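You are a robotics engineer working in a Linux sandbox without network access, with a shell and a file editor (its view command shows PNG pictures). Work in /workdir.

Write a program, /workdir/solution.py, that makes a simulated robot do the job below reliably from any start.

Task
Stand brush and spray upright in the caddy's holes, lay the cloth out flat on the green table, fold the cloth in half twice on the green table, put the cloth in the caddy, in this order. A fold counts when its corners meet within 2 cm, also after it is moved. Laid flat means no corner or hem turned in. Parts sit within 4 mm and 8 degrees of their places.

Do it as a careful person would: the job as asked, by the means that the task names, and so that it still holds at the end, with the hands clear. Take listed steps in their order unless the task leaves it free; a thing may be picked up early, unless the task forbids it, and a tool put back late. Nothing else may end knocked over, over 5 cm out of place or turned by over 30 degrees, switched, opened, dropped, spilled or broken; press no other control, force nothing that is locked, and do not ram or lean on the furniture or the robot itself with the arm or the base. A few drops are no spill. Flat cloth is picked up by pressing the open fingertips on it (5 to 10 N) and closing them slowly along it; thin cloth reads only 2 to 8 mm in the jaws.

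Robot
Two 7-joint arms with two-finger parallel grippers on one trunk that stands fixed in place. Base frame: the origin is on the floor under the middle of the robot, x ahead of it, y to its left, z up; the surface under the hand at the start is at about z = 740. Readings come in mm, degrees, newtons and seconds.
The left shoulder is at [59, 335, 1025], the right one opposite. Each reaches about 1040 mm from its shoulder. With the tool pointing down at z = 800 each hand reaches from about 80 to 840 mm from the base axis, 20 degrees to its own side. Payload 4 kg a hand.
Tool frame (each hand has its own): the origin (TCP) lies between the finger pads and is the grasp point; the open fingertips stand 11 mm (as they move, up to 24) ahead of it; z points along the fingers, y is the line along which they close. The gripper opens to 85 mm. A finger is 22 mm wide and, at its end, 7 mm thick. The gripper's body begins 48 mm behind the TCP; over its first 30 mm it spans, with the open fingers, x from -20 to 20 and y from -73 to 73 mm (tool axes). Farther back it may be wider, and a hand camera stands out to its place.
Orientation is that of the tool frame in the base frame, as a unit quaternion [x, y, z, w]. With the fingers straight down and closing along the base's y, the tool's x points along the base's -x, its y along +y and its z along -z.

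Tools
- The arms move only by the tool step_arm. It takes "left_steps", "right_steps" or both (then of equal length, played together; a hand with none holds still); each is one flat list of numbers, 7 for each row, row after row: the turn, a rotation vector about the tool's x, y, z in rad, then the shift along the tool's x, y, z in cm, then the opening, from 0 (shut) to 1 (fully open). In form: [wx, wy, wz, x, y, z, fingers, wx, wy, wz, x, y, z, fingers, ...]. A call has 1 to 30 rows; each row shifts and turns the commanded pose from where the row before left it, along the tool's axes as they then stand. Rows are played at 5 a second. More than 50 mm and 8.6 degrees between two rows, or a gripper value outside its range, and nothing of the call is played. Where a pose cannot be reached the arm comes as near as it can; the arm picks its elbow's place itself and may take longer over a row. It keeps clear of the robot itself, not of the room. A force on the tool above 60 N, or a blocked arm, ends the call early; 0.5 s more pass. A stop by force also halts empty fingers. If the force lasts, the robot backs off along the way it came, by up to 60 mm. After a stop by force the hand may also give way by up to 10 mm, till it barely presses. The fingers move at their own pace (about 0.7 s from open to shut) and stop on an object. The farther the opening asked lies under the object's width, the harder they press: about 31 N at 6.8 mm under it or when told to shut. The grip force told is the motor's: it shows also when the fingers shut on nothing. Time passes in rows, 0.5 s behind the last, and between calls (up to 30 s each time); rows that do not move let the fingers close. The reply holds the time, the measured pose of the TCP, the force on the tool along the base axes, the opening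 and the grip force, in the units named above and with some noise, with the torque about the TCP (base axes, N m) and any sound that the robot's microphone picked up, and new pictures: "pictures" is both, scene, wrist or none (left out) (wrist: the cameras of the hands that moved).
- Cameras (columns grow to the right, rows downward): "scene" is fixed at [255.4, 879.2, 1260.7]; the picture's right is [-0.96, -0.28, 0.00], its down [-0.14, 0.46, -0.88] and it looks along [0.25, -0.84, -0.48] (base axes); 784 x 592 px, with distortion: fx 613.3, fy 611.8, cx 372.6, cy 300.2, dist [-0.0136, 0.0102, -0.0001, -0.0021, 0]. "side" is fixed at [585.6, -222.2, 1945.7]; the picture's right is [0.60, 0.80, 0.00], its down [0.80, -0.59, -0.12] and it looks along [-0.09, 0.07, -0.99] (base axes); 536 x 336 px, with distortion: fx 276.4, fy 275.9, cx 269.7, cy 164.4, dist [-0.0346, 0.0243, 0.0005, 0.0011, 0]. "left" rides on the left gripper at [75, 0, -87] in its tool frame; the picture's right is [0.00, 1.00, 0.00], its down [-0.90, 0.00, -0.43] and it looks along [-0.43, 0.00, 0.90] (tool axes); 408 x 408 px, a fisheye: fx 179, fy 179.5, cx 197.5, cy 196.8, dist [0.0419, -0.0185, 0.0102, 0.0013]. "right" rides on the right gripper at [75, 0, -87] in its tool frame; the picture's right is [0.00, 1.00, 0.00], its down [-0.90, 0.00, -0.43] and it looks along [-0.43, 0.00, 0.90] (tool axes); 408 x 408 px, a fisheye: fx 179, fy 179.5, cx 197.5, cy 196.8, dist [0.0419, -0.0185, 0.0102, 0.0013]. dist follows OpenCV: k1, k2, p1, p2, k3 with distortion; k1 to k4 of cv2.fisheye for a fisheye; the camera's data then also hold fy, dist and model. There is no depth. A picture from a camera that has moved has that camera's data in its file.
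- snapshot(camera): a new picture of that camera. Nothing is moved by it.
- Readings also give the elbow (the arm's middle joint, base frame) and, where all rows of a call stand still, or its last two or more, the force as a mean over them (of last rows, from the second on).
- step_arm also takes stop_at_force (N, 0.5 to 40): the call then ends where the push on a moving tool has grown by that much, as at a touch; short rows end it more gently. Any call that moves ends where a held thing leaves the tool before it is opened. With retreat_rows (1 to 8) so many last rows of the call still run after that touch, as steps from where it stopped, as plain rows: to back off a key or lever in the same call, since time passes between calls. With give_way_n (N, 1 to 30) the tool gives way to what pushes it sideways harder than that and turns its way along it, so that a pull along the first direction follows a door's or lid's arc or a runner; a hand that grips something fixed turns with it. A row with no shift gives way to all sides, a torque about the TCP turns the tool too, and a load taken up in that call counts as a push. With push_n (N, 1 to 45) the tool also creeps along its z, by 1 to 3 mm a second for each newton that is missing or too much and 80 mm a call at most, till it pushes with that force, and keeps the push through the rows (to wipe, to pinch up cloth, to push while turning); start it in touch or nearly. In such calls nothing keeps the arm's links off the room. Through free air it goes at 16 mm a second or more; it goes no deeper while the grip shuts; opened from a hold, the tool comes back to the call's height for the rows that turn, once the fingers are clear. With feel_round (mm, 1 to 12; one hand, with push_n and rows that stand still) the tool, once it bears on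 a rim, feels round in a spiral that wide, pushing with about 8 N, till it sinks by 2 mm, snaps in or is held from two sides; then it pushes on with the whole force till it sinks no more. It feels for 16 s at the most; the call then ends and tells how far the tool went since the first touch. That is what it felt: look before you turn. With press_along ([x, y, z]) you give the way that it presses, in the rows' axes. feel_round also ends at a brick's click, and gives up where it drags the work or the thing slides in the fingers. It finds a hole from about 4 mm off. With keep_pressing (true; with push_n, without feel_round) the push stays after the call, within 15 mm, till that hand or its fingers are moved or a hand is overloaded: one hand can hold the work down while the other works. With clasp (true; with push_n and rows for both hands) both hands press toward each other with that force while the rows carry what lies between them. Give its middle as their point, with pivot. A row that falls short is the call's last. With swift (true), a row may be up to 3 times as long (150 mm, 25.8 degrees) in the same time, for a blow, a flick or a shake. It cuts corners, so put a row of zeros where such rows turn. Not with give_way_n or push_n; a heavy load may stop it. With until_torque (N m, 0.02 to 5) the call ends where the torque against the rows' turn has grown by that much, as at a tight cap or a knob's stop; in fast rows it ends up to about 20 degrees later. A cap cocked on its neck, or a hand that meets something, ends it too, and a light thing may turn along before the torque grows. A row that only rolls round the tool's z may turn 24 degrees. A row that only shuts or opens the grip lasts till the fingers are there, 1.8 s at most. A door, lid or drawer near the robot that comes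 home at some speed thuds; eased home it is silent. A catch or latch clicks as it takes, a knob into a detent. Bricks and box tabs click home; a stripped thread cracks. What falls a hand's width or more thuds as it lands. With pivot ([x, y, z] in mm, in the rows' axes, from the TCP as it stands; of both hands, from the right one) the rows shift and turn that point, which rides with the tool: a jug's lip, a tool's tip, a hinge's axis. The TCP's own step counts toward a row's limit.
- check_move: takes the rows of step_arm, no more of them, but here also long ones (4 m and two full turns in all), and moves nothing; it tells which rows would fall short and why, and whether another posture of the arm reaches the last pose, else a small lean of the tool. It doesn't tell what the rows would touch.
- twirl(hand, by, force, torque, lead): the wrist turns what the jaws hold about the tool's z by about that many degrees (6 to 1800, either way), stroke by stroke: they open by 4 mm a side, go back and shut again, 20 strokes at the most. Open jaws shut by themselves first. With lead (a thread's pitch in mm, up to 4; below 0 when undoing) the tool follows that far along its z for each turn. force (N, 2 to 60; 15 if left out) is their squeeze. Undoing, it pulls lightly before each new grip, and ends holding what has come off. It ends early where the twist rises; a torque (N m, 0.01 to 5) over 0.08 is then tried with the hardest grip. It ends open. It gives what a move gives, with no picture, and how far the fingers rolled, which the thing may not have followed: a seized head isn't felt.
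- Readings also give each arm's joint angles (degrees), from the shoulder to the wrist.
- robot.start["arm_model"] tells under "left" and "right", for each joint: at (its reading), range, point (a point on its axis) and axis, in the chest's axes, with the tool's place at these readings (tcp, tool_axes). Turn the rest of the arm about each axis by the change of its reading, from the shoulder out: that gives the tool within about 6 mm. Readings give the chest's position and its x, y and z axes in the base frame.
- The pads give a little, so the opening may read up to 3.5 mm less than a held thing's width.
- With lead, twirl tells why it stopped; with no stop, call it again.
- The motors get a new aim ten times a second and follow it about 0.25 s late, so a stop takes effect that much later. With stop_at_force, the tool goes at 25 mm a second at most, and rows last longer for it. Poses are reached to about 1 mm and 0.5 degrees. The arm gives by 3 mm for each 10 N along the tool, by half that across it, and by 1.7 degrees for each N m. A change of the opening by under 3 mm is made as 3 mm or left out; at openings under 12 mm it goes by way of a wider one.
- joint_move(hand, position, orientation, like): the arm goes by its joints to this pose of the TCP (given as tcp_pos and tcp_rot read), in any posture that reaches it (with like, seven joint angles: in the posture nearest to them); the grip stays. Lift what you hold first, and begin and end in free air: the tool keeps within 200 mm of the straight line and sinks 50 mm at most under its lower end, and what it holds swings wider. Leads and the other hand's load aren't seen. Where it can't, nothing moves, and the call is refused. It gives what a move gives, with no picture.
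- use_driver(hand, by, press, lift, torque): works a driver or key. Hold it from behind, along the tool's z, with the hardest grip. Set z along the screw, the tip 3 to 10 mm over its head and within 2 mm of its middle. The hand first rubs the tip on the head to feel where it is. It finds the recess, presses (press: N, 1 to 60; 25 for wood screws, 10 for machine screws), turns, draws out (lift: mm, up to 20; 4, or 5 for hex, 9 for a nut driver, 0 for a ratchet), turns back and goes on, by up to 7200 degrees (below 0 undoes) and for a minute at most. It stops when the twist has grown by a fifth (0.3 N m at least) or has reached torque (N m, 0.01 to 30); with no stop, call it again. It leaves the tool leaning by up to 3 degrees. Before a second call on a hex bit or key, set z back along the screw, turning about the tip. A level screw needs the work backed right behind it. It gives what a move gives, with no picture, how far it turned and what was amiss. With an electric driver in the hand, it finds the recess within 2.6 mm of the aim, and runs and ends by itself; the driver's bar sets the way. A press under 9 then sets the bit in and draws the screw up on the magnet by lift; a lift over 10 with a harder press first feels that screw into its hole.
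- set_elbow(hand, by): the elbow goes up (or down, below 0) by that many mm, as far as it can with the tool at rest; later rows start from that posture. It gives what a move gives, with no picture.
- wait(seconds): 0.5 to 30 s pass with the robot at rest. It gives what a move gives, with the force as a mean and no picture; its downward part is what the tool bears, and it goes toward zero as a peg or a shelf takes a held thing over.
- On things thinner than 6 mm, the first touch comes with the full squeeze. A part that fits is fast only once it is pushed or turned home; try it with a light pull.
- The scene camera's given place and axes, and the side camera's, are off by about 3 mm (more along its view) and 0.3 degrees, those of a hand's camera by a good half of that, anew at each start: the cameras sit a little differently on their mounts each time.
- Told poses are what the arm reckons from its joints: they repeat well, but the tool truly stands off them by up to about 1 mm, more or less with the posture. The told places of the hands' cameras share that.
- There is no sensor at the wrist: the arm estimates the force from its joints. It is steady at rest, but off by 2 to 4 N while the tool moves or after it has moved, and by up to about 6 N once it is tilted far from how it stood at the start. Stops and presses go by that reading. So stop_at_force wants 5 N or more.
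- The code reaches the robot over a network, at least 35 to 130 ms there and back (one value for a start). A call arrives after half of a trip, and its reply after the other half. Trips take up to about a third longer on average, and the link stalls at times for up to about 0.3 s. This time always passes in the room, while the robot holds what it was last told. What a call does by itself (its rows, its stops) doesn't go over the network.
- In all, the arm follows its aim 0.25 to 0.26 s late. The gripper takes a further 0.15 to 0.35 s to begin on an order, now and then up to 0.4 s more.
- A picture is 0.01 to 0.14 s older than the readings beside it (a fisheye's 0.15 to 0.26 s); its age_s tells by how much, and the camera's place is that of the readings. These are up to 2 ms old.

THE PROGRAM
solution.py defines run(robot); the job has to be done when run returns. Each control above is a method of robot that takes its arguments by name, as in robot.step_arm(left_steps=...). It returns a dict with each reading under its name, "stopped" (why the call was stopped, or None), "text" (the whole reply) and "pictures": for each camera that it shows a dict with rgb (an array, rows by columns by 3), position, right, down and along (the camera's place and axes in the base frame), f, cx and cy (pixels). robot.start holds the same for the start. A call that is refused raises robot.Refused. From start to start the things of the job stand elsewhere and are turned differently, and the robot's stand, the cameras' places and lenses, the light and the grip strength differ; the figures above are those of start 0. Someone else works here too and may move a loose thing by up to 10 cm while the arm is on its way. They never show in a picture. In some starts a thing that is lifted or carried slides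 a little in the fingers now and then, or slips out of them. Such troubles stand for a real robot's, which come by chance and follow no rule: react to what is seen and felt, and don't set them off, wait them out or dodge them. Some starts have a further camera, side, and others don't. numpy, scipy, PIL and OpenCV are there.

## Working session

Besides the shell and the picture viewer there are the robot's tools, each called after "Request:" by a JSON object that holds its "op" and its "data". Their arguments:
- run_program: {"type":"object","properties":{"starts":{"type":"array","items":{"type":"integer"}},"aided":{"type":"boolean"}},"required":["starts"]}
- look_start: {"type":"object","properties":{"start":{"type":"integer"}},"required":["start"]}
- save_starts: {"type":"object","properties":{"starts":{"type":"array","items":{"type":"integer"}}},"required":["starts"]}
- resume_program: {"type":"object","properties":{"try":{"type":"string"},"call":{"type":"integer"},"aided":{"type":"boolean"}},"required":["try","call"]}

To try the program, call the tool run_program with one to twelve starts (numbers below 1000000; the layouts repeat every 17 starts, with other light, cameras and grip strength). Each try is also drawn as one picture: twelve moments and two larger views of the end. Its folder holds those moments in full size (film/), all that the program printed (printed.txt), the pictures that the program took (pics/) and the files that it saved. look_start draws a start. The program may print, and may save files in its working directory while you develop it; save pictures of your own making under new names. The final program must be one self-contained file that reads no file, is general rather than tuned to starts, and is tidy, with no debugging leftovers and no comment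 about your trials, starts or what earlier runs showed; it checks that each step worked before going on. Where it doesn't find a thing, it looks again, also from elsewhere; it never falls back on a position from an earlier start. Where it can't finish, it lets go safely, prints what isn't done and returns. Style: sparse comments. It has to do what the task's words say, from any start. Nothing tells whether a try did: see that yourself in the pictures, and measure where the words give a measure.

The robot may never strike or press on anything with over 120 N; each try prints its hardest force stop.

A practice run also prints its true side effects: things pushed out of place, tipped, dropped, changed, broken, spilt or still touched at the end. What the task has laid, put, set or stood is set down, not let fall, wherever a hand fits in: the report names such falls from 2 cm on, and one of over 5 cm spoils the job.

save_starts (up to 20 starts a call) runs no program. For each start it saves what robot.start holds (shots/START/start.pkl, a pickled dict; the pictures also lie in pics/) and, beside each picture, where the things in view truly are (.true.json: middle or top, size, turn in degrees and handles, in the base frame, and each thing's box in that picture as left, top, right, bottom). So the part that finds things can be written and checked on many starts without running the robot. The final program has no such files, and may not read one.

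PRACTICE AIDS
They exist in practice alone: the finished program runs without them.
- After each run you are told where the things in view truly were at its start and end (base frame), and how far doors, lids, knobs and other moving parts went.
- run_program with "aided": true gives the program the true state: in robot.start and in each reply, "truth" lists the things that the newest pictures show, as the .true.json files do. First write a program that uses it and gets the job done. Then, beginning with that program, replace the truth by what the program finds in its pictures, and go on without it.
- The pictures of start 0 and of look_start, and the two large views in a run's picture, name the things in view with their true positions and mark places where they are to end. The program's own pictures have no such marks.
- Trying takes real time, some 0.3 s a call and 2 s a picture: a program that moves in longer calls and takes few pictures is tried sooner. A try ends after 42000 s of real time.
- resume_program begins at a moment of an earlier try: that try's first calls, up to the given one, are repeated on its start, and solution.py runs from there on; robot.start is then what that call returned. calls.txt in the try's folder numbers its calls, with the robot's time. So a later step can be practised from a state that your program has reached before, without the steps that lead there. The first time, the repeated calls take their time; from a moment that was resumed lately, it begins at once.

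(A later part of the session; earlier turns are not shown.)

```bash
cd /workdir; ls; wc -l dev/*.py | tail -40; python3 final.py; cmp solution.py dev/old/r063/solution.py && echo same
```

```text
__pycache__
b10.py
b2.py
b3.py
b4.py
b5.py
b6.py
b7.py
b8.py
b9.py
brief.py
crop.py
dev
final.py
gaps.py
li.sh
mk.sh
mont.py
mx.sh
pics
plan.py
runs
seq.py
shots
show_truth.py
solution.py
start0
sx.sh
zoom.py
   236 dev/items.py
    95 dev/job.py
    22 dev/job0.py
   106 dev/mock.py
    36 dev/mock6.py
    56 dev/mock7.py
   104 dev/motion.py
    25 dev/offline.py
   241 dev/see.py
   186 dev/shape.py
    31 dev/t1.py
    36 dev/t2.py
   110 dev/t3.py
    56 dev/t4.py
    40 dev/t5.py
   101 dev/t6.py
    24 dev/t7.py
    25 dev/x1.py
    25 dev/x10.py
    28 dev/x11.py
    47 dev/x12.py
    21 dev/x13.py
    45 dev/x14.py
    15 dev/x15.py
    34 dev/x16.py
    13 dev/x17.py
    28 dev/x18.py
    31 dev/x19.py
    51 dev/x2.py
    53 dev/x3.py
    40 dev/x4.py
    50 dev/x5.py
    11 dev/x6.py
    34 dev/x7.py
    47 dev/x8.py
    37 dev/x9.py
    95 dev/xb.py
    88 dev/xc.py
    27 dev/xz.py
  3814 total
undefined set()
unused defs set() | unused attrs set() | unused imports set()
self attrs never set set()
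robot attrs {'snapshot', 'start', 'step_arm', 'set_elbow', 'joint_move', 'Refused'}
unused constants set() | lines 1652 | longest 134
same
```

```bash
cd /workdir; cat dev/x19.py; grep -n "^def \|^class \|    def " dev/cloth.py
```

```text
def show(job, tag, cam="scene"):
    job.peep(tag, cam, job.tip("left") + (0, 0, -50), 2.6)
    c = job.tc()
    log("   peek", tag, "gap %.0f" % max(norm(a - b) for a in c for b in c), (c - job.tip("left")).round().astype(int).tolist(), "tip", job.tip("left"), "w", job.width("left"))


def run(robot):
    robot = Spy(robot)
    job = Z(robot)
    job.setup((184, 876, -482, 402), (345.7, -331.2))
    job.edge, job.camera_error = vec(430, 397.4), vec(-0.06, -2.99, 0)
    h = "left"
    s = job.shape(h, 6)
    note(job, "stow", s)
    fold, corner = s.side(180)
    along = unit(fold - corner)
    if not job.take_at_edge(s, corner + along * 70, perp(along), 66, 6):
        return
    show(job, "shut")
    for y, *pose in ((12, 60, 45), (70, 150, 25), (120, 190, 20)):
        job.move(job.held_at(job.edge - (0, y), *pose), speed=150)
        show(job, "up%d" % pose[0])
    job.move(job.held_at(job.caddy.at(0, 200), 190, 30))
    show(job, "hung")
    for left, *pose in ((-128, 185, 40), (-126, 160, 40), (-88, 149, 38), (-40, 128, 36), (5, 90, 36), (40, 48, 38), (58, 22, 40)):
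        job.move(job.held_at(job.caddy.at(-10, left), *pose, job.caddy.yaw), speed=140)
        show(job, "at%d" % pose[0])
    job.put_down()
    show(job, "free")
5:def shortening(w):
10:def jaws(xy, height, a, w):
15:class Edge:
18:    def __init__(self, arms):
24:    def at(self, centre, height, roll=0, line=90, span=None):
30:    def lift(self, goal, height, span=None):
37:class ClothHands(Bench):
40:    def true_look(self, h):
45:    def shape(self, h, z=1.5):
48:    def view(self, h, xy, height=420, yaw=180, z=1.5, lean=0):
56:    def survey(self, at, z):
71:    def grip_at(self, h, xy, yaw, pitch=0, then=None, step=180):
80:    def approach(self, grips, width, pile=0, seen=None):
82:        def at(height):
96:    def shut(self, hands, lift=0):
106:    def pinch(self, grips, pile=0, seen=None):
113:    def let_go(self, hands, width=26):
116:    def put_down(self):
125:    def draw(self, edge, path, speed, y=0):
131:    def comb_place(self, h):
135:    def comb(hang, roll=0):
140:class Unfolding(ClothHands):
143:    def reach_in(self, h, point, aim, back, w=None):
149:    def sight_tip(self, h, top, height):
163:    def catch_corner(self, h):
187:    def stretch(self, edge, centre, height, most):
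193:    def lay_doubled(self, h, way):
214:    def lay_flat(self, way, span=None):
232:    def corner_grip(self, s, h, tip, inward, then=None):
236:    def side_corner(self, s, h, way):
243:    def unfold(self, h):
269:    def hem_grips(self, s):
288:    def any_grip(self, s):
303:    def open_out(self, s):
319:class Smoothing(Unfolding):
320:    def free_for_finger(self, xy):
323:    def vain_wipes(self, end, out, slack):
326:    def pick_stroke(self, s):
348:    def pick_ear(self, s):
360:    def turn_out(self, h, a, crease, out, missing):
376:    def smooth(self, hold, start, end, slack):
384:        def at(height, spots=spots):
393:class Folding(ClothHands):
398:    def ease(self):
402:    def take_bearings(self, s, h="left"):
414:    def middle_grips(self, s, ends):
419:    def curls(self, s):
432:    def halve(self, s):
436:        def risk(ends):
453:    def slide(self, s, start, turn, end, pile, h="left"):
462:    def take_faces(self, x, pile, h="left"):
466:        def at(out, lower, w):
477:    def take_at_edge(self, s, rim, out, along, pile, h="left"):
494:    def quarter(self, s, h="left"):
507:            def at(share, height, lean):
517:    def held_at(xy, height, lean, yaw=0, h="left"):
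520:    def stow(self, s, h="left"):
```

```bash
cd /workdir; sed -n 1,135p dev/cloth.py
```

```text
# ---------------------------------------------------------------- handling the cloth

def shortening(w):
    """By how much the fingers are shorter at this opening than when shut."""
    return 13 * (w / 85) ** 2.6


def jaws(xy, height, a, w):
    """Pose that puts the middle between the fingertips at a place."""
    return to(P(xy, TOP + height + abs(a[1]) / 5) - (TIP - shortening(w)) * pose_rot(a)[:, 2], a, w)


class Edge:
    """A stretch of the cloth between both hands."""

    def __init__(self, arms):
        left, right = (arms.tip(h)[:2] for h in HANDS)
        self.centre, self.span = (left + right) / 2, norm(left - right)
        self.line = 90 + wrap(heading(left - right) - 90)
        self.yaws = {h: arms.a[h][0] - self.line for h in HANDS}

    def at(self, centre, height, roll=0, line=90, span=None):
        """Leg that holds it level, the left hand toward line, with the wrists rolled ahead."""
        d = toward(line)
        tips = {h: P(centre + OUT[h] * d * (span or self.span) / 2, TOP + height) for h in HANDS}
        return {h: tip_to(h, tip, within_wrist(h, tip, self.yaws[h] + line), lean=perp(d) * roll) for h, tip in tips.items()}

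    def lift(self, goal, height, span=None):
        """Legs that raise it and square it up on the way to a place."""
        return [self.at(self.centre + (goal - self.centre) * t, height * share, line=self.line + (90 - self.line) * t,
                        span=self.span + ((span or self.span) - self.span) * min(1, 2 * t))
                for t, share in ((0.03, 0.3), (0.15, 0.85), (0.4, 1), (0.7, 1), (1, 1))]


class ClothHands(Bench):
    camera_error, doubted, last_held = vec(0, 0, 0), False, vec(1, 0)

    def true_look(self, h):
        cam = self.look(h)
        cam.p -= self.R[h] @ self.camera_error * (h == "left")
        return cam

    def shape(self, h, z=1.5):
        return Shape(self.true_look(h), (self.near - 40, self.far, self.right, self.left + 70), TOP + z)

    def view(self, h, xy, height=420, yaw=180, z=1.5, lean=0):
        """The cloth from above, by one hand's camera; an idle hand goes out of the way."""
        idle, f = [k for k in HANDS if not self.holds(k)], other(h)
        apart = [{f: to(self.park(f)["p"])}] if f in idle and norm(self.p[h] - self.p[f]) < 230 else []
        self.move(*self.rise(idle, 110), *apart,
                  {k: self.camera_over(k, xy, height, yaw, lean) if k == h else self.park(k) for k in idle}, REST)
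        return self.shape(h, z)

    def survey(self, at, z):
        for h in HANDS:
            self.untangle(h)
        for elsewhere in (vec(480, self.mid + 200), self.caddy.centre, vec(660, self.mid)):
            for _ in range(2):
                s = self.view("left" if at[1] > -100 else "right", at, z=z)
                if not s.area or (s.whole and norm(s.centre - at) < 130):
                    break
                at = s.centre
            if s.area:
                self.find_caddy([Sight(self.look("right"))], again=True)
                return s
            at = elsewhere
        raise Trouble("the cloth is not to be seen")

    def grip_at(self, h, xy, yaw, pitch=0, then=None, step=180):
        """Place and angles for a pinch; None where the hand does not get to it."""
        holes = [self.caddy.hole(side) for side in (1, -1)]
        if not self.on_table(xy, 15) or min(norm(xy - p) for p in holes) < 85:
            return None
        yaw = pick_yaw(h, xy, yaw, step, then, INWARD[h], holes)
        ways = (vec(yaw, pitch + p, 0) for p in sorted(range(-15, 16, 5), key=abs))
        return next(((xy, a) for a in ways if in_reach(h, P(xy, TOP), a)), None)

    def approach(self, grips, width, pile=0, seen=None):
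        """Bring the open fingertips just over the cloth, unless it has left where it was seen."""
        def at(height):
            return {h: jaws(xy, height, a, width) for h, (xy, a) in grips.items()}
        idle, first = [h for h in HANDS if not self.holds(h)], next(iter(grips))
        parked = {h: self.park(h) for h in idle}
        self.move(*self.rise(idle, 70), {**parked, **at(110 if seen else 80)}, REST if seen else at(pile + 22))
        if seen:
            self.doubted = not self.doubted and self.shape(first).beyond(seen, grips[first][0]) > 700
            if self.doubted:
                log("   moved!")  #D
                return False
            self.move(at(pile + 22))
        self.move({**at(pile + 4), "speed": 100})
        return True

    def shut(self, hands, lift=0):
        self.move({h: to(self.p[h] + UP * lift) for h in hands}, {h: to(w=5) for h in hands}, {h: to(w=0) for h in hands})
        # The jaws squeeze from their first touch on, so a wad that gives way is held weakly.
        weak = [h for h in hands if self.holds(h) and self.last[h + "_grasp_force"] < 10]
        if weak:
            log("   weak", *["%.1f:%d" % (self.width(h), self.last[h + "_grasp_force"]) for h in weak])  #D
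            self.move({h: to(w=self.width(h) + 4) for h in weak}, {h: to(w=0) for h in weak})
        log("   pinched", *["%.1f:%d" % (self.width(h), self.last[h + "_grasp_force"]) for h in hands])  #D
        return all(map(self.holds, hands))

    def pinch(self, grips, pile=0, seen=None):
        """Press the open fingertips on the cloth and close them along it."""
        if not self.approach(grips, 40, pile, seen):
            return False
        self.move(*[{h: to(w=w) for h in grips} for w in (40, 40, *np.linspace(40, 10 + 0.75 * pile, 6))], push_n=7)
        return self.shut(grips, 3.5)

    def let_go(self, hands, width=26):
        self.move({h: to(w=width) for h in hands}, {"rows": 2}, {h: to(self.p[h] - self.R[h][:, 2] * 55) for h in hands}, speed=120)

    def put_down(self):
        """Lower whatever the hands hold to the table and let it go."""
        shut = [h for h in HANDS if self.w[h] == 0]
        high = [h for h in shut if self.holds(h) and self.tip(h)[2] > TOP + 30]
        if high:
            self.move(*self.rise(shut, 110), {h: tip_to(h, vec(480, self.mid + OUT[h] * 90, TOP + 20), self.a[h][0]) for h in high})
        if shut:
            self.let_go(shut)

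    def draw(self, edge, path, speed, y=0):
        """Take an edge through places (from the table's near edge, height, roll); tells whether it is still held."""
        if all(map(self.holds, HANDS)):
            self.move(*[edge.at(vec(self.near + x, self.mid + y), *pose) for x, *pose in path], speed=speed)
        return all(map(self.holds, HANDS))

    def comb_place(self, h):
        return vec(self.near - 60, self.mid + OUT[h] * 140)

    @staticmethod
    def comb(hang, roll=0):
```

```bash
cd /workdir; sed -n 393,560p dev/cloth.py; cat dev/job.py
```

```text
class Folding(ClothHands):
    """The left hand takes several layers at once by their faces, where they stand out over the table's left edge."""
    OVERHANG = 27
    edge = None

    def ease(self):
        """The longer the work has taken, the more millimetres are let pass."""
        return max(0, self.last["time"] - 700) / 120

    def take_bearings(self, s, h="left"):
        """The same view with the hand turned round tells how far its pictures are off; then find the left edge closely."""
        if s.centre[1] > -100:
            turned = self.view(h, s.centre, yaw=0)
            error = (turned.centre - s.centre) / 2 if turned.whole else vec(0, 0)
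            log("   camera", -error, "true", s.quad()[0].mean(0) - np.mean(self.robot.cloth["own_corners"], 0)[:2] if self.robot.cloth else "")  #D
            self.camera_error = self.R[h].T @ P(error * (norm(error) < 8), 0)
        near = vec(430, self.left)
        self.move({h: self.camera_over(h, near, 240, 160)}, REST)
        self.edge = vec(near[0], left_edge(self.true_look(h), near))
        log("   edge %.1f" % (self.edge[1] - T(self.robot, "green table")["top"][1] - 440))  #D

    def middle_grips(self, s, ends):
        d = unit(ends[0] - ends[1])
        return {h: self.grip_at(h, s.rim(p, -OUT[h] * d) - OUT[h] * d * 13, heading(d),
                                then=(self.comb_place(h), wrap(90 - heading(d)))) for h, p in zip(HANDS, ends)}

    def curls(self, s):
        """For each corner the way out and its height: raised, it seems farther out in a low, slanting view."""
        found = []
        for yaw in (0, 180):
            low = self.view("left", s.centre, 140, yaw, lean=30)
            found += [(out, low.outreach(s, out)) for out in s.diagonals() if low.area and out @ toward(yaw) > 0]
            note(self, "slant", low)  #D
        tc = np.array(self.robot.cloth["own_corners"]) if self.robot.cloth else np.zeros((4, 3))  #D
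        log("   raised?", *["%d:%.1f/%.1f" % (heading(d), z, tc[np.argmax(tc[:, :2] @ d), 2] - 741) for d, z in found])  #D
        self.move(*self.rise(HANDS, 200))
        self.raise_elbows()
        return found

    def halve(self, s):
        """Pinch both ends of a middle line, lift the cloth till it hangs doubled and lay it down so."""
        curls = self.curls(s)

        def risk(ends):
            """The far left corner comes to lie on top, where a curl matters most; the far right one undermost."""
            left = unit(ends[0] - ends[1])
            shares = [(0.42 if out @ perp(left) > 0 else 1.0 if out @ left > 0 else 0.15) * max(1.5, height) for out, height in curls]
            return norm(shares) - 0.3 * left[1]
        lines = [ends for ends in s.middle_lines() if ends[0][1] > ends[1][1] - SIDE / 2 and risk(ends) < 5.5 + self.ease()]
        grips = next((g for g in (self.middle_grips(s, ends) for ends in sorted(lines, key=risk)) if all(g.values())), None)
        note(self, "halve", s, grips.values() if grips else [])  #D
        if not grips:
            return self.open_out(s)
        log("   line %d" % heading(grips["left"][0] - grips["right"][0]))  #D
        if self.pinch(grips, 0, s):
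            edge = Edge(self)
            self.move(*edge.lift(vec(self.near + 40, self.mid), 175))
            self.draw(edge, self.comb(142, 18) + [(150, 45, 25), (240, 12, 30)], 140)
        return vec(self.near + 180, self.mid)

    def slide(self, s, start, turn, end, pile, h="left"):
        """Press on the cloth with two fingertips and slide it to a place, turning it on the way."""
        if not self.approach({h: (start, vec(90 - turn, 0, 0))}, 50, pile, s):
            return False
        self.move({h: to(self.p[h] - UP * 5.5), "speed": 20})
        self.move({h: to(), "rows": 2}, {h: to(P(end, self.p[h][2]), (90, 0, 0))}, push_n=6, speed=110)
        self.move({h: to(self.p[h] + UP * 50)})
        return True

    def take_faces(self, x, pile, h="left"):
        """Scoop the drooping overhang up with the lower finger and shut the jaws on it."""
        a = leaned(180, toward(270) * 78)

        def at(out, lower, w):
            return {h: jaws(vec(x, self.edge[1] + out - w / 10), lower + w / 2, a, w)}
        aside = to(P((300, self.caddy.centre[1] - 230), TOP + 330), (INWARD[other(h)], 0, 0), 85)
        self.move({**at(70, 70, 60), other(h): aside}, at(55, -36, 60), {**at(10, -36, 60), "speed": 100})
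        self.move(at(9, -20, 46), at(5, -12, 36), at(6, -5, 26), at(7, -2, 18), at(7, -1, 12))
        peek(self, "scooped", h)  #D
        if self.shut([h]) and pile / 2 < self.width(h) < 12:
            return True
        self.move(at(7, -12, 30), {"rows": 2}, at(55, -12, 30), at(55, 100, 30))
        return False

    def take_at_edge(self, s, rim, out, along, pile, h="left"):
        """Slide the cloth till a place on its rim stands out over the edge, and grip that side so far from its near corner.
        Gives the outline there; where the grip fails, the cloth is drawn back onto the table."""
        if not self.slide(s, rim - out * (self.OVERHANG + 20), wrap(90 - heading(out)), self.edge - (0, 20), pile):
            return None
        for tried in (False, True):
            s = self.view(h, self.edge - (0, 90), 330, z=pile)
            note(self, "overhang", s)  #D
            if not s.area:
                return None
            near = s.side(90)[1]
            log("   over %.0f" % (near[1] - self.edge[1]), *["%.0f:%d" % (c[1] - self.edge[1], c[2] - TOP) for c in (self.robot.cloth or {}).get("own_corners", []) if c[1] > self.edge[1] - 40])  #D
            if not tried and 12 < near[1] - self.edge[1] < 60 and self.take_faces(near[0] + along, pile):
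                return s
        back = sum(s.side(270)) / 2 + (0, 45)
        self.slide(s, back, 0, back - (0, 90), pile)

    def quarter(self, s, h="left"):
        """Carry the strip's left end over onto its right end, landing low so that the corners keep their places."""
        far, near = s.side(90)
        length = norm(far + near - sum(s.side(270))) / 2
        note(self, "quarter", s)  #D
        s = self.take_at_edge(s, (near + far) / 2, perp(unit(far - near)), 75, 3)
        if s:
            tip, (to_near, to_far) = self.tip(h)[:2], s.side(270)
            along = unit(to_far - to_near)
            goal = to_near + along * 72
            log("   depth", length - norm(tip - goal))  #D
            goal += perp(along) * (length - norm(tip - goal) + 5)

            def at(share, height, lean):
                return self.held_at(tip + (goal - tip) * share, height, lean, heading(along) * share)
            self.move(at(0.03, 35, 62), at(0.2, 88, 40), at(0.5, 108, 18), at(0.78, 78, 5), at(0.95, 36, -5), speed=130)
            self.move(at(1, 17, -12), speed=80)
            self.move(at(1, 16, -50))
            peek(self, "down", h)  #D
            self.let_go([h], 16)
        return self.edge - (0, 210)

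    @staticmethod
    def held_at(xy, height, lean, yaw=0, h="left"):
        return {h: tip_to(h, P(xy, TOP + height), yaw + 180, lean=toward(yaw - 90) * lean)}

    def stow(self, s, h="left"):
        """Take the packet by its open hem, and lay it into the tray from the right wall on."""
        note(self, "stow", s)  #D
        fold, corner = s.side(180)
        along = unit(fold - corner)
        if not self.take_at_edge(s, corner + along * 70, perp(along), 66, 6):
            return self.edge - (0, 150)
        self.move(*[self.held_at(self.edge - (0, y), *pose) for y, *pose in ((12, 60, 45), (70, 150, 25), (120, 190, 20))], speed=150)
        self.move(self.held_at(self.caddy.at(0, 200), 190, 30))
        peek(self, "hung")  #D
        self.find_caddy([Sight(self.look(other(h)))], again=True)
        path = ((-128, 185, 40), (-126, 160, 40), (-88, 149, 38), (-40, 128, 36), (5, 90, 36), (40, 48, 38), (58, 22, 40))
        if self.holds(h):
            self.move(*[self.held_at(self.caddy.at(-10, left), *pose, self.caddy.yaw) for left, *pose in path], speed=140)
        peek(self, "in", "right")  #D
        return self.caddy.centre


# ---------------------------------------------------------------- the job

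class Job(ItemWork, Smoothing, Folding):
    STEPS = ("stand the brush in the caddy", "stand the spray in the caddy", "lay the cloth out flat",
             "fold the cloth in half", "fold the cloth a second time", "put the cloth in the caddy")
    done = 0
    cap = 900  #D

    def stage(self, s):
        """How many of the cloth's four steps its outline bears out."""
        corners, stray = s.quad()
        sides = np.sort(np.linalg.norm(corners - np.roll(corners, 1, 0), axis=1))
        skew = abs(norm(corners[0] - corners[2]) - norm(corners[1] - corners[3]))
        tc = np.array(self.robot.cloth["own_corners"]) if self.robot.cloth else np.zeros((4, 3))  #D
        gaps = np.sort([norm(tc[i] - tc[j]) for i in range(4) for j in range(i)]).round()  #D
        log("   stage? area %.3f stray %.1f skew %.1f whole %s" % (s.area / SIDE ** 2, stray, skew, s.whole), sides, "gaps", gaps, "open", self.robot.cloth and self.robot.cloth["lies_open"])  #D
        if not s.whole:
            return 0
        if s.area > 0.6 * SIDE ** 2: log("   slack", [round(SIDE - norm(p - q)) for p, _, q in s.chords()[::2]], [round(b[2]) for b in s.blunt_corners()])  #D
        if s.area > 0.925 * SIDE ** 2 and stray < 14 and skew < 30:
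            shortest = min(norm(end - start) for end, _, start in s.chords())
            return int(shortest > SIDE - 18 - self.relaid and all(missing < 6 for *_, missing in s.blunt_corners()))
        ease = self.ease()
        if sides[0] > 132 and sides[1] < 161.5 + ease and SIDE - 18 < sides[2] and sides[3] < SIDE + 16 and stray < 20:
            # In a lopsided strip the hidden layer lies short.
            return 2 * int(skew < 7.5 + ease)
        if s.area > 0.2 * SIDE ** 2 and sides[3] < 174 + ease and all(self.caddy.room(p) < 0 for p in corners):
            return 4
        return 3 * (sides[0] > 135 and sides[3] < 169 + ease and stray < 20)

    def stand_items(self):
        self.raise_elbows()
        self.find_fixtures()
        self.places = {item: self.locate(item) for item in (BRUSH, SPRAY)}
        sights = self.sights
        for item in self.places:
            self.sights = sights
            self.stand_in_hole(item)
            self.done += 1

    def do_cloth(self, stage=0):
        at = vec(480, self.mid + 120 * (not stage))
        while self.last["time"] < 1600 + 100 * stage:
            s = self.survey(at, (1.5, 3, 6, 10)[stage])
            seen = self.stage(s)
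            stage = seen if seen <= stage + 1 else 0
            self.done, at, ear, stroke = 2 + stage, s.centre, self.pick_ear(s), self.pick_stroke(s)
            if self.robot.t > self.cap + 150 * (stage > 0) and stage < 4:  #D
                note(self, "end%d" % stage, s)  #D
                raise Trouble("cap")  #D
            if stage == 4:
                note(self, "end4", s)  #D
                return
            if ear:
                note(self, "wipeear", s, lines=[(ear[2] - ear[3] * 50, ear[2], ear[2] + ear[3] * 30)])  #D
                self.turn_out(*ear)
            elif stroke:
                note(self, "wipe", s, lines=[stroke[:3]])  #D
                log("   stroke", "%d@%d/%d" % (stroke[3], heading(stroke[2] - stroke[1]), depth_in(s.c, stroke[1])))  #D
                self.smooth(*stroke)
                stage = 0
            elif stage and self.edge is None:
                self.take_bearings(s)
            else:
                at = (self.open_out, self.halve, self.quarter, self.stow)[stage](s)
            self.put_down()
        raise Trouble("the cloth would not take its shape")

    def check_items(self):
        for item in (BRUSH, SPRAY):
            if not self.in_hole(item):
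                self.stand_in_hole(item)

    def clear_hands(self):
        self.put_down()
        self.move(*self.rise(HANDS, 200), {h: self.park(h) for h in HANDS})


def run(robot):
    robot = Spy(robot)  #D
    job = Job(robot)
    try:
        job.stand_items()
        job.do_cloth()
        job.check_items()
    except (Trouble, robot.Refused, ValueError, IndexError) as trouble:
        log("TROUBLE", trouble)  #D
        print(f"Stopped: {trouble}. Not done: {'; '.join(Job.STEPS[job.done:]) or 'the last check'}.")
    try:
        job.clear_hands()
    except robot.Refused as refusal:
        print(f"The hands are not clear: {refusal}")
    log("end real", _time.time() - _T0, "t", robot.t, "done", job.done)  #D
```

```bash
cd /workdir; cat dev/motion.py; cat dev/xz.py; cat mx.sh; cat gaps.py
```

```text
# ---------------------------------------------------------------- moving the arms

SHOULDER = {"left": vec(59, 335), "right": vec(59, -335)}
OUT = {"left": 1, "right": -1}
INWARD = {"left": 270, "right": 90}
REST = {"rows": 2}


def pose_rot(a):
    lean = Rot.from_rotvec(np.radians([a[2], a[1], 0.0])).as_matrix()
    return rot(UP, a[0]) @ R_DOWN @ lean


def pose_angles(R, near):
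    z = R.T @ -UP
    s = math.hypot(z[0], z[1])
    t = math.degrees(math.atan2(s, z[2])) / max(s, 1e-9)
    pitch, roll = -z[0] * t, z[1] * t
    flat = R @ pose_rot((0, pitch, roll)).T
    yaw = math.degrees(math.atan2(flat[1, 0], flat[0, 0]))
    return vec(near + (yaw - near + 180) % 360 - 180, pitch, roll)


def to(p=None, a=None, w=None):
    return {"p": p, "a": a, "w": w}


class Arms:
    """Keeps each hand's place p, rotation R, angles a and asked opening w, and turns poses into rows."""

    def __init__(self, robot):
        self.robot = robot
        self.p, self.R, self.a, self.w = {}, {}, {h: vec(0, 0, 0) for h in HANDS}, {}
        self.read(robot.start)
        for h in HANDS:
            self.w[h] = min(85.0, self.width(h))
            az = self.azimuth(h, self.p[h])
            j7 = self.joints(h)[6] * OUT[h]
            self.a[h] = pose_angles(self.R[h], az + 180 - j7)

    @staticmethod
    def azimuth(h, p):
        d = p[:2] - SHOULDER[h]
        return math.degrees(math.atan2(d[1], d[0]))

    def read(self, r):
        self.last = r
        for h in HANDS:
            self.p[h] = vec(*r[h + "_tcp_pos"])
            self.R[h] = Rot.from_quat(r[h + "_tcp_rot"]).as_matrix()
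            self.a[h] = pose_angles(self.R[h], self.a[h][0])
        return r

    def width(self, h):
        return self.last[h + "_width"]

    def joints(self, h):
        return self.last[h + "_joint angles"]

    def look(self, name):
        return Cam(self.robot.snapshot(camera=name)["pictures"][name])

    def move(self, *legs, speed=230.0, **opts):
        """Each leg is a dict of hand -> to(...), with optional 'rows' or 'speed'."""
        hands = [h for h in HANDS if any(h in leg for leg in legs)]
        at = {h: (self.p[h], self.a[h], self.w[h]) for h in hands}
        path = {h: [] for h in hands}
        for leg in legs:
            goal, n = {}, leg.get("rows", 1)
            for h in hands:
                t = leg.get(h, to())
                p = at[h][0] if t["p"] is None else np.array(t["p"], float)
                a = at[h][1] if t["a"] is None else np.pad(np.ravel(t["a"]).astype(float), (0, 3))[:3]
                goal[h] = (p, a, at[h][2] if t["w"] is None else t["w"])
                n = max(n, math.ceil(norm(p - at[h][0]) / min(47.0, leg.get("speed", speed) / 5)),
                        math.ceil((norm(a[1:] - at[h][1][1:]) ** 2 * 1.2 + (a[0] - at[h][1][0]) ** 2) ** 0.5 / 7.6))
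            for h in hands:
                for i in range(1, n + 1):
                    path[h].append(tuple(u + (v - u) * i / n for u, v in zip(at[h], goal[h])))
            at = goal
        total = len(path[hands[0]])
        size = math.ceil(total / math.ceil(total / 30))
        prev = {h: (self.p[h], self.R[h]) for h in hands}
        for k in range(0, total, size):
            steps = {}
            for h in hands:
                p0, R0 = prev[h]
                rows = []
                for p, a, w in path[h][k:k + size]:
                    R = pose_rot(a)
                    turn, shift = Rot.from_matrix(R0.T @ R).as_rotvec(), R0.T @ (p - p0) / 10
                    rows += [*turn, *shift, min(1.0, max(0.0, w / 85))]
                    p0, R0 = p, R
                prev[h] = (p0, R0)
                steps[h + "_steps"] = [round(float(x), 5) for x in rows]
            r = self.robot.step_arm(**steps, **opts)
            for h in hands:
                _, self.a[h], self.w[h] = path[h][min(total, k + size) - 1]
            self.read(r)
            if r["stopped"]:
                break
        return r


class Z(Job):
    tiles = ()

    def setup(self, edges, caddy):
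        self.near, self.far, self.right, self.left = edges
        self.caddy = Caddy(*caddy, 0)
        self.mid = max(0, self.caddy.centre[1] + 107.5 + 215)

    def tc(self):
        return np.array(self.robot.cloth["own_corners"], float)

    def peep(self, tag, h, point, zoom=3):
        cam = self.look(h)
        u, v = cam.project(point)
        im = cv2.resize(cv2.getRectSubPix(cam.rgb, (int(420 / zoom), int(336 / zoom)), (float(u), float(v))), (420, 336), interpolation=cv2.INTER_CUBIC)
        cv2.putText(im, tag, (2, 12), 0, 0.45, (255, 0, 0), 1)
        self.tiles += (np.clip(im, 0, 255).astype(np.uint8),)
        t = list(self.tiles) + [np.zeros_like(self.tiles[0])] * (-len(self.tiles) % 3)
        cv2.imwrite("tiles.png", np.vstack([np.hstack(t[k:k + 3]) for k in range(0, len(t), 3)])[..., ::-1])


def peek(job, tag, cam="scene"):
    job.peep(tag, cam, job.tip("left") + (0, 0, -20 * (cam == "scene")), {"scene": 2, "left": 1.4, "right": 1.4}[cam])
    c = job.tc()
    log("   peek", tag, "gap %.0f" % max(norm(a - b) for a in c for b in c), c.astype(int).tolist(), "top", job.robot.cloth["top_z"], "tip", job.tip("left"))
#!/bin/sh
cd /workdir; ./mk.sh base.py motion.py geom.py shape.py see.py hang.py dbg.py hands.py items.py cloth.py job.py xz.py "$@"
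import sys,json,numpy as np
for l in sys.stdin:
    k,c=l.split(None,1); c=np.array(json.loads(c))
    print(k,'3-D %.1f'%max(np.linalg.norm(a-b) for a in c for b in c),'level %.1f'%max(np.linalg.norm((a-b)[:2]) for a in c for b in c))
```

```bash
cd /workdir; grep -n "class Caddy" -A48 dev/*.py | grep -v "^dev/old" | head -80; ls runs | tail -8; cat runs/064*/log.txt 2>/dev/null | tail -30
```

```text
dev/see.py:117:class Caddy:
dev/see.py-118-    """A square tray with a block on one side, in which are the two holes."""
dev/see.py-119-    HALF, WALL, FLOOR, BLOCK, REACH, APART = 107.5, 22.0, 4.0, 34.0, 132.5, 40.0
dev/see.py-120-
dev/see.py-121-    def __init__(self, x, y, yaw):
dev/see.py-122-        self.centre, self.yaw = vec(x, y), yaw
dev/see.py-123-
dev/see.py-124-    def at(self, ahead, left):
dev/see.py-125-        d = toward(self.yaw)
dev/see.py-126-        return self.centre + d * ahead + perp(d) * left
dev/see.py-127-
dev/see.py-128-    def hole(self, side):
dev/see.py-129-        return self.at(self.REACH, side * self.APART)
dev/see.py-130-
dev/see.py-131-    def room(self, xy):
dev/see.py-132-        """How far a place lies outside the tray; below 0 within it."""
dev/see.py-133-        d = toward(self.yaw)
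dev/see.py-134-        return max(abs((xy - self.centre) @ d), abs((xy - self.centre) @ perp(d))) - self.HALF
dev/see.py-135-
dev/see.py-136-    def clearance(self, xy):
dev/see.py-137-        """How far a place lies from the walls and the block."""
dev/see.py-138-        d, off = toward(self.yaw), xy - self.hole(0)
dev/see.py-139-        return min(abs(self.room(xy)), max(abs(off @ d) - 25, abs(off @ perp(d)) - 75))
dev/see.py-140-
dev/see.py-141-    def solids(self):
dev/see.py-142-        boxes = ((-self.HALF, self.HALF, self.HALF, self.WALL), (self.HALF, self.HALF + 50, 75, self.BLOCK))
dev/see.py-143-        return [(np.array([P(self.at(a, b), TOP + z) for a in np.linspace(a0, a1, 4) for b in np.linspace(-w, w, 4)
dev/see.py-144-                           for z in (0, top)]), "white") for a0, a1, w, top in boxes]
dev/see.py-145-
dev/see.py-146-    def refit(self, sight):
dev/see.py-147-        x, _ = climb(lambda x: sight.match(Caddy(*x).solids(), 2)[0], (*self.centre, self.yaw), (6, 6, 3), 4)
dev/see.py-148-        return Caddy(*x)
dev/see.py-149-
dev/see.py-150-    @staticmethod
dev/see.py-151-    def find(sight, box):
dev/see.py-152-        white = ndimage.binary_fill_holes(sight.plan(sight.white, box, TOP + 20, 3) > 0.5)
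dev/see.py-153-        white = cv2.morphologyEx(white.astype(np.uint8), cv2.MORPH_OPEN, disc(6))
dev/see.py-154-        guesses = []
dev/see.py-155-        for c in cv2.findContours(white, cv2.RETR_EXTERNAL, cv2.CHAIN_APPROX_SIMPLE)[0]:
dev/see.py-156-            if cv2.contourArea(c) * 9 > 15000:
dev/see.py-157-                xy, _, yaw = cv2.minAreaRect((c[:, 0, ::-1] * 3 + vec(box[0], box[2])).astype(np.float32))
dev/see.py-158-                guesses += [Caddy(*(xy - 25 * toward(a)), wrap(a)).refit(sight) for a in yaw + 90 * np.arange(4)]
dev/see.py-159-        best = max(guesses, key=lambda c: share_seen([sight], c.solids()), default=None)
dev/see.py-160-        return best if best and share_seen([sight], best.solids()) > 0.7 else None
dev/see.py-161-
dev/see.py-162-
dev/see.py-163-def find_hole(cam, near, radii):
dev/see.py-164-    """Middle, radius and clearness of the round dark hole near a place on the caddy's block."""
dev/see.py-165-    res, span = 0.5, max(radii) + 11
063_start158
063_start159
063_start160
063_start161
063_start162
063_start163
063_start164
064_start161
  #11 t=435.0  | l [425.1, 419.7, 738.5] F[0.5, -0.9, -1.8] w59.2 g0.1 j[-48, 80, -2, 77, -40, 94, 74] | r [299.9, -561.6, 1070.0] F[-2.1, 0.6, -0.5] w85.1 g0.0 j[-45, 4, 0, 98, 0, 78, -46]
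  #12 t=436.6  | l [424.6, 427.2, 749.5] F[0.8, -2.0, -2.4] w11.5 g0.1 j[-49, 80, -2, 77, -40, 95, 73]
   peek scooped gap 14 [[367, 421, 747], [366, 427, 747], [360, 419, 744], [361, 416, 740]] top 753.00 tip [424.7 403.7 744.5]
  #14 t=438.5  | l [424.4, 427.2, 749.6] F[0.8, -2.2, -2.0] w4.0 g37.5 j[-49, 80, -2, 77, -40, 95, 73]
   pinched 4.0:37
   peek shut gap 14 [[-58, 17, 4], [-58, 23, 4], [-64, 15, 0], [-63, 12, -4]] tip [424.5 403.7 744.6] w 4.00
  #16 t=440.2  | l [429.9, 402.7, 817.4] F[0.2, -1.5, -1.7] w4.0 g37.1 j[-35, 48, 5, 102, -40, 70, 68]
   peek up60 gap 29 [[-55, 19, 6], [-54, 28, 3], [-55, 31, -12], [-50, 32, -19]] tip [430.  385.7 800.5] w 4.00
  #18 t=441.7  | l [430.0, 337.1, 911.1] F[-0.9, 0.4, -1.3] w4.0 g37.2 j[-14, 24, 9, 110, -31, 60, 41]
   peek up150 gap 51 [[-53, 19, 11], [-45, 34, 5], [-43, 44, -5], [-21, 52, -11]] tip [429.9 327.  889.3] w 4.00
  #20 t=443.1  | l [431.3, 285.3, 953.3] F[-0.7, -0.3, -1.3] w4.0 g37.1 j[-3, 17, 8, 109, -25, 61, 25]
   peek up190 gap 52 [[-55, 15, 12], [-49, 30, 8], [-35, 49, -3], [-25, 53, -8]] tip [431.3 277.1 930.8] w 4.00
  #22 t=446.6  | l [345.9, -118.0, 950.8] F[-0.1, -1.9, -0.4] w4.0 g36.9 j[40, 23, -8, 105, -32, 33, -22]
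   peek hung gap 46 [[-55, 15, 10], [-44, 35, 1], [-45, 41, -7], [-32, 48, -12]] tip [ 346. -130.  930.] w 4.00
  #24 t=449.8  | l [336.5, -443.9, 943.6] F[1.2, -0.6, -0.9] w4.0 g37.0 j[65, 53, 2, 54, -29, 39, -47]
   peek at185 gap 47 [[-54, 17, 8], [-41, 35, -6], [-43, 41, -13], [-28, 48, -16]] tip [ 336.5 -459.3  925.2] w 4.00
  #26 t=450.8  | l [336.4, -442.7, 921.2] F[-0.7, -2.6, -0.6] w4.0 g37.3 j[64, 54, 0, 57, -30, 35, -45]
   peek at160 gap 50 [[-54, 17, 8], [-39, 37, -7], [-40, 42, -15], [-25, 48, -18]] tip [ 336.4 -458.2  902.9] w 4.00
  #28 t=452.8  | l [335.0, -404.9, 906.1] F[0.4, -0.4, -1.8] w4.0 g36.8 j[63, 51, -1, 64, -30, 33, -42]
   peek at149 gap 50 [[-53, 21, 7], [-38, 39, -6], [-38, 45, -15], [-21, 49, -19]] tip [ 334.9 -419.6  887.1] w 4.00
  #30 t=454.1  | l [336.1, -356.2, 888.0] F[0.0, -1.3, -1.6] w4.0 g37.3 j[59, 48, -4, 75, -31, 28, -37]
   peek at128 gap 41 [[-51, 21, 4], [-49, 29, 0], [-44, 38, -15], [-30, 43, -24]] tip [ 336.1 -370.4  868.6] w 4.00
  #32 t=455.4  | l [335.2, -312.0, 849.1] F[-0.2, -0.7, -1.9] w4.0 g37.5 j[52, 48, -12, 86, -33, 19, -29]
   peek at90 gap 41 [[-54, 17, 7], [-50, 29, 2], [-46, 38, -13], [-37, 41, -22]] tip [ 335.  -326.1  829.7] w 4.00
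  #34 t=456.6  | l [335.5, -276.8, 807.1] F[0.1, -1.0, 0.0] w4.0 g37.2 j[42, 51, -24, 95, -34, 6, -19]
   peek at48 gap 27 [[-56, 12, 9], [-57, 15, 12], [-60, 19, -2], [-55, 24, -13]] tip [ 335.6 -291.4  788.1] w 4.00
  #36 t=457.7  | l [336.0, -258.3, 779.9] F[0.1, -0.8, -1.0] w4.0 g37.3 j[33, 57, -35, 100, -31, -3, -14]
   peek at22 gap 21 [[-54, 17, 7], [-54, 24, 7], [-60, 19, -1], [-56, 22, -13]] tip [ 336.  -273.8  761.6] w 4.00
  #38 t=460.1  | l [335.7, -221.9, 821.6] F[0.0, -1.3, -1.0] w25.9 g0.2 j[28, 50, -36, 105, -31, -1, -15]
   peek free gap 10 [[-56, -15, -51], [-56, -9, -52], [-62, -16, -55], [-59, -16, -58]] tip [ 335.7 -237.4  803.3] w 25.90
```

```bash
cd /workdir; ls runs/063_start161 runs/063_start161/film runs/064_start161; ls runs/063_start161/pics | tail -12; tail -30 runs/063_start161/calls.txt | cut -c1-200
```

```text
runs/063_start161:
calls.txt
film
film.png
pics
printed.txt
solution.py

runs/063_start161/film:
00_0s.png
01_25s.png
02_44s.png
03_70s.png
04_100s.png
05_136s.png
06_162s.png
07_206s.png
08_261s.png
09_329s.png
10_389s.png
11_467s.png

runs/064_start161:
01_stow.png
02_overhang.png
calls.txt
film
film.png
log.txt
pics
printed.txt
solution.py
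tiles.png
242_left.json
242_left.png
249_right.json
249_right.png
256_right.json
256_right.png
257_right.json
257_right.png
258_right.json
258_right.png
259_right.json
259_right.png
192 412.2 s step_arm
193 414.3 s step_arm
194 417.1 s step_arm
195 417.2 s snapshot
196 417.5 s snapshot
197 419.5 s step_arm
198 419.6 s snapshot
199 421.0 s step_arm
200 421.7 s step_arm
201 422.7 s step_arm
202 426.1 s step_arm
203 427.0 s step_arm
204 430.6 s step_arm
205 430.7 s snapshot
206 435.2 s step_arm
207 436.8 s step_arm
208 438.5 s step_arm
209 441.5 s step_arm
210 444.8 s step_arm
211 444.9 s snapshot
212 451.3 s step_arm
213 454.2 s step_arm
214 457.7 s step_arm
215 460.9 s joint_move
216 464.3 s step_arm
217 464.3 s snapshot
218 464.7 s snapshot
219 464.8 s snapshot
220 464.9 s snapshot
221 467.2 s step_arm
```

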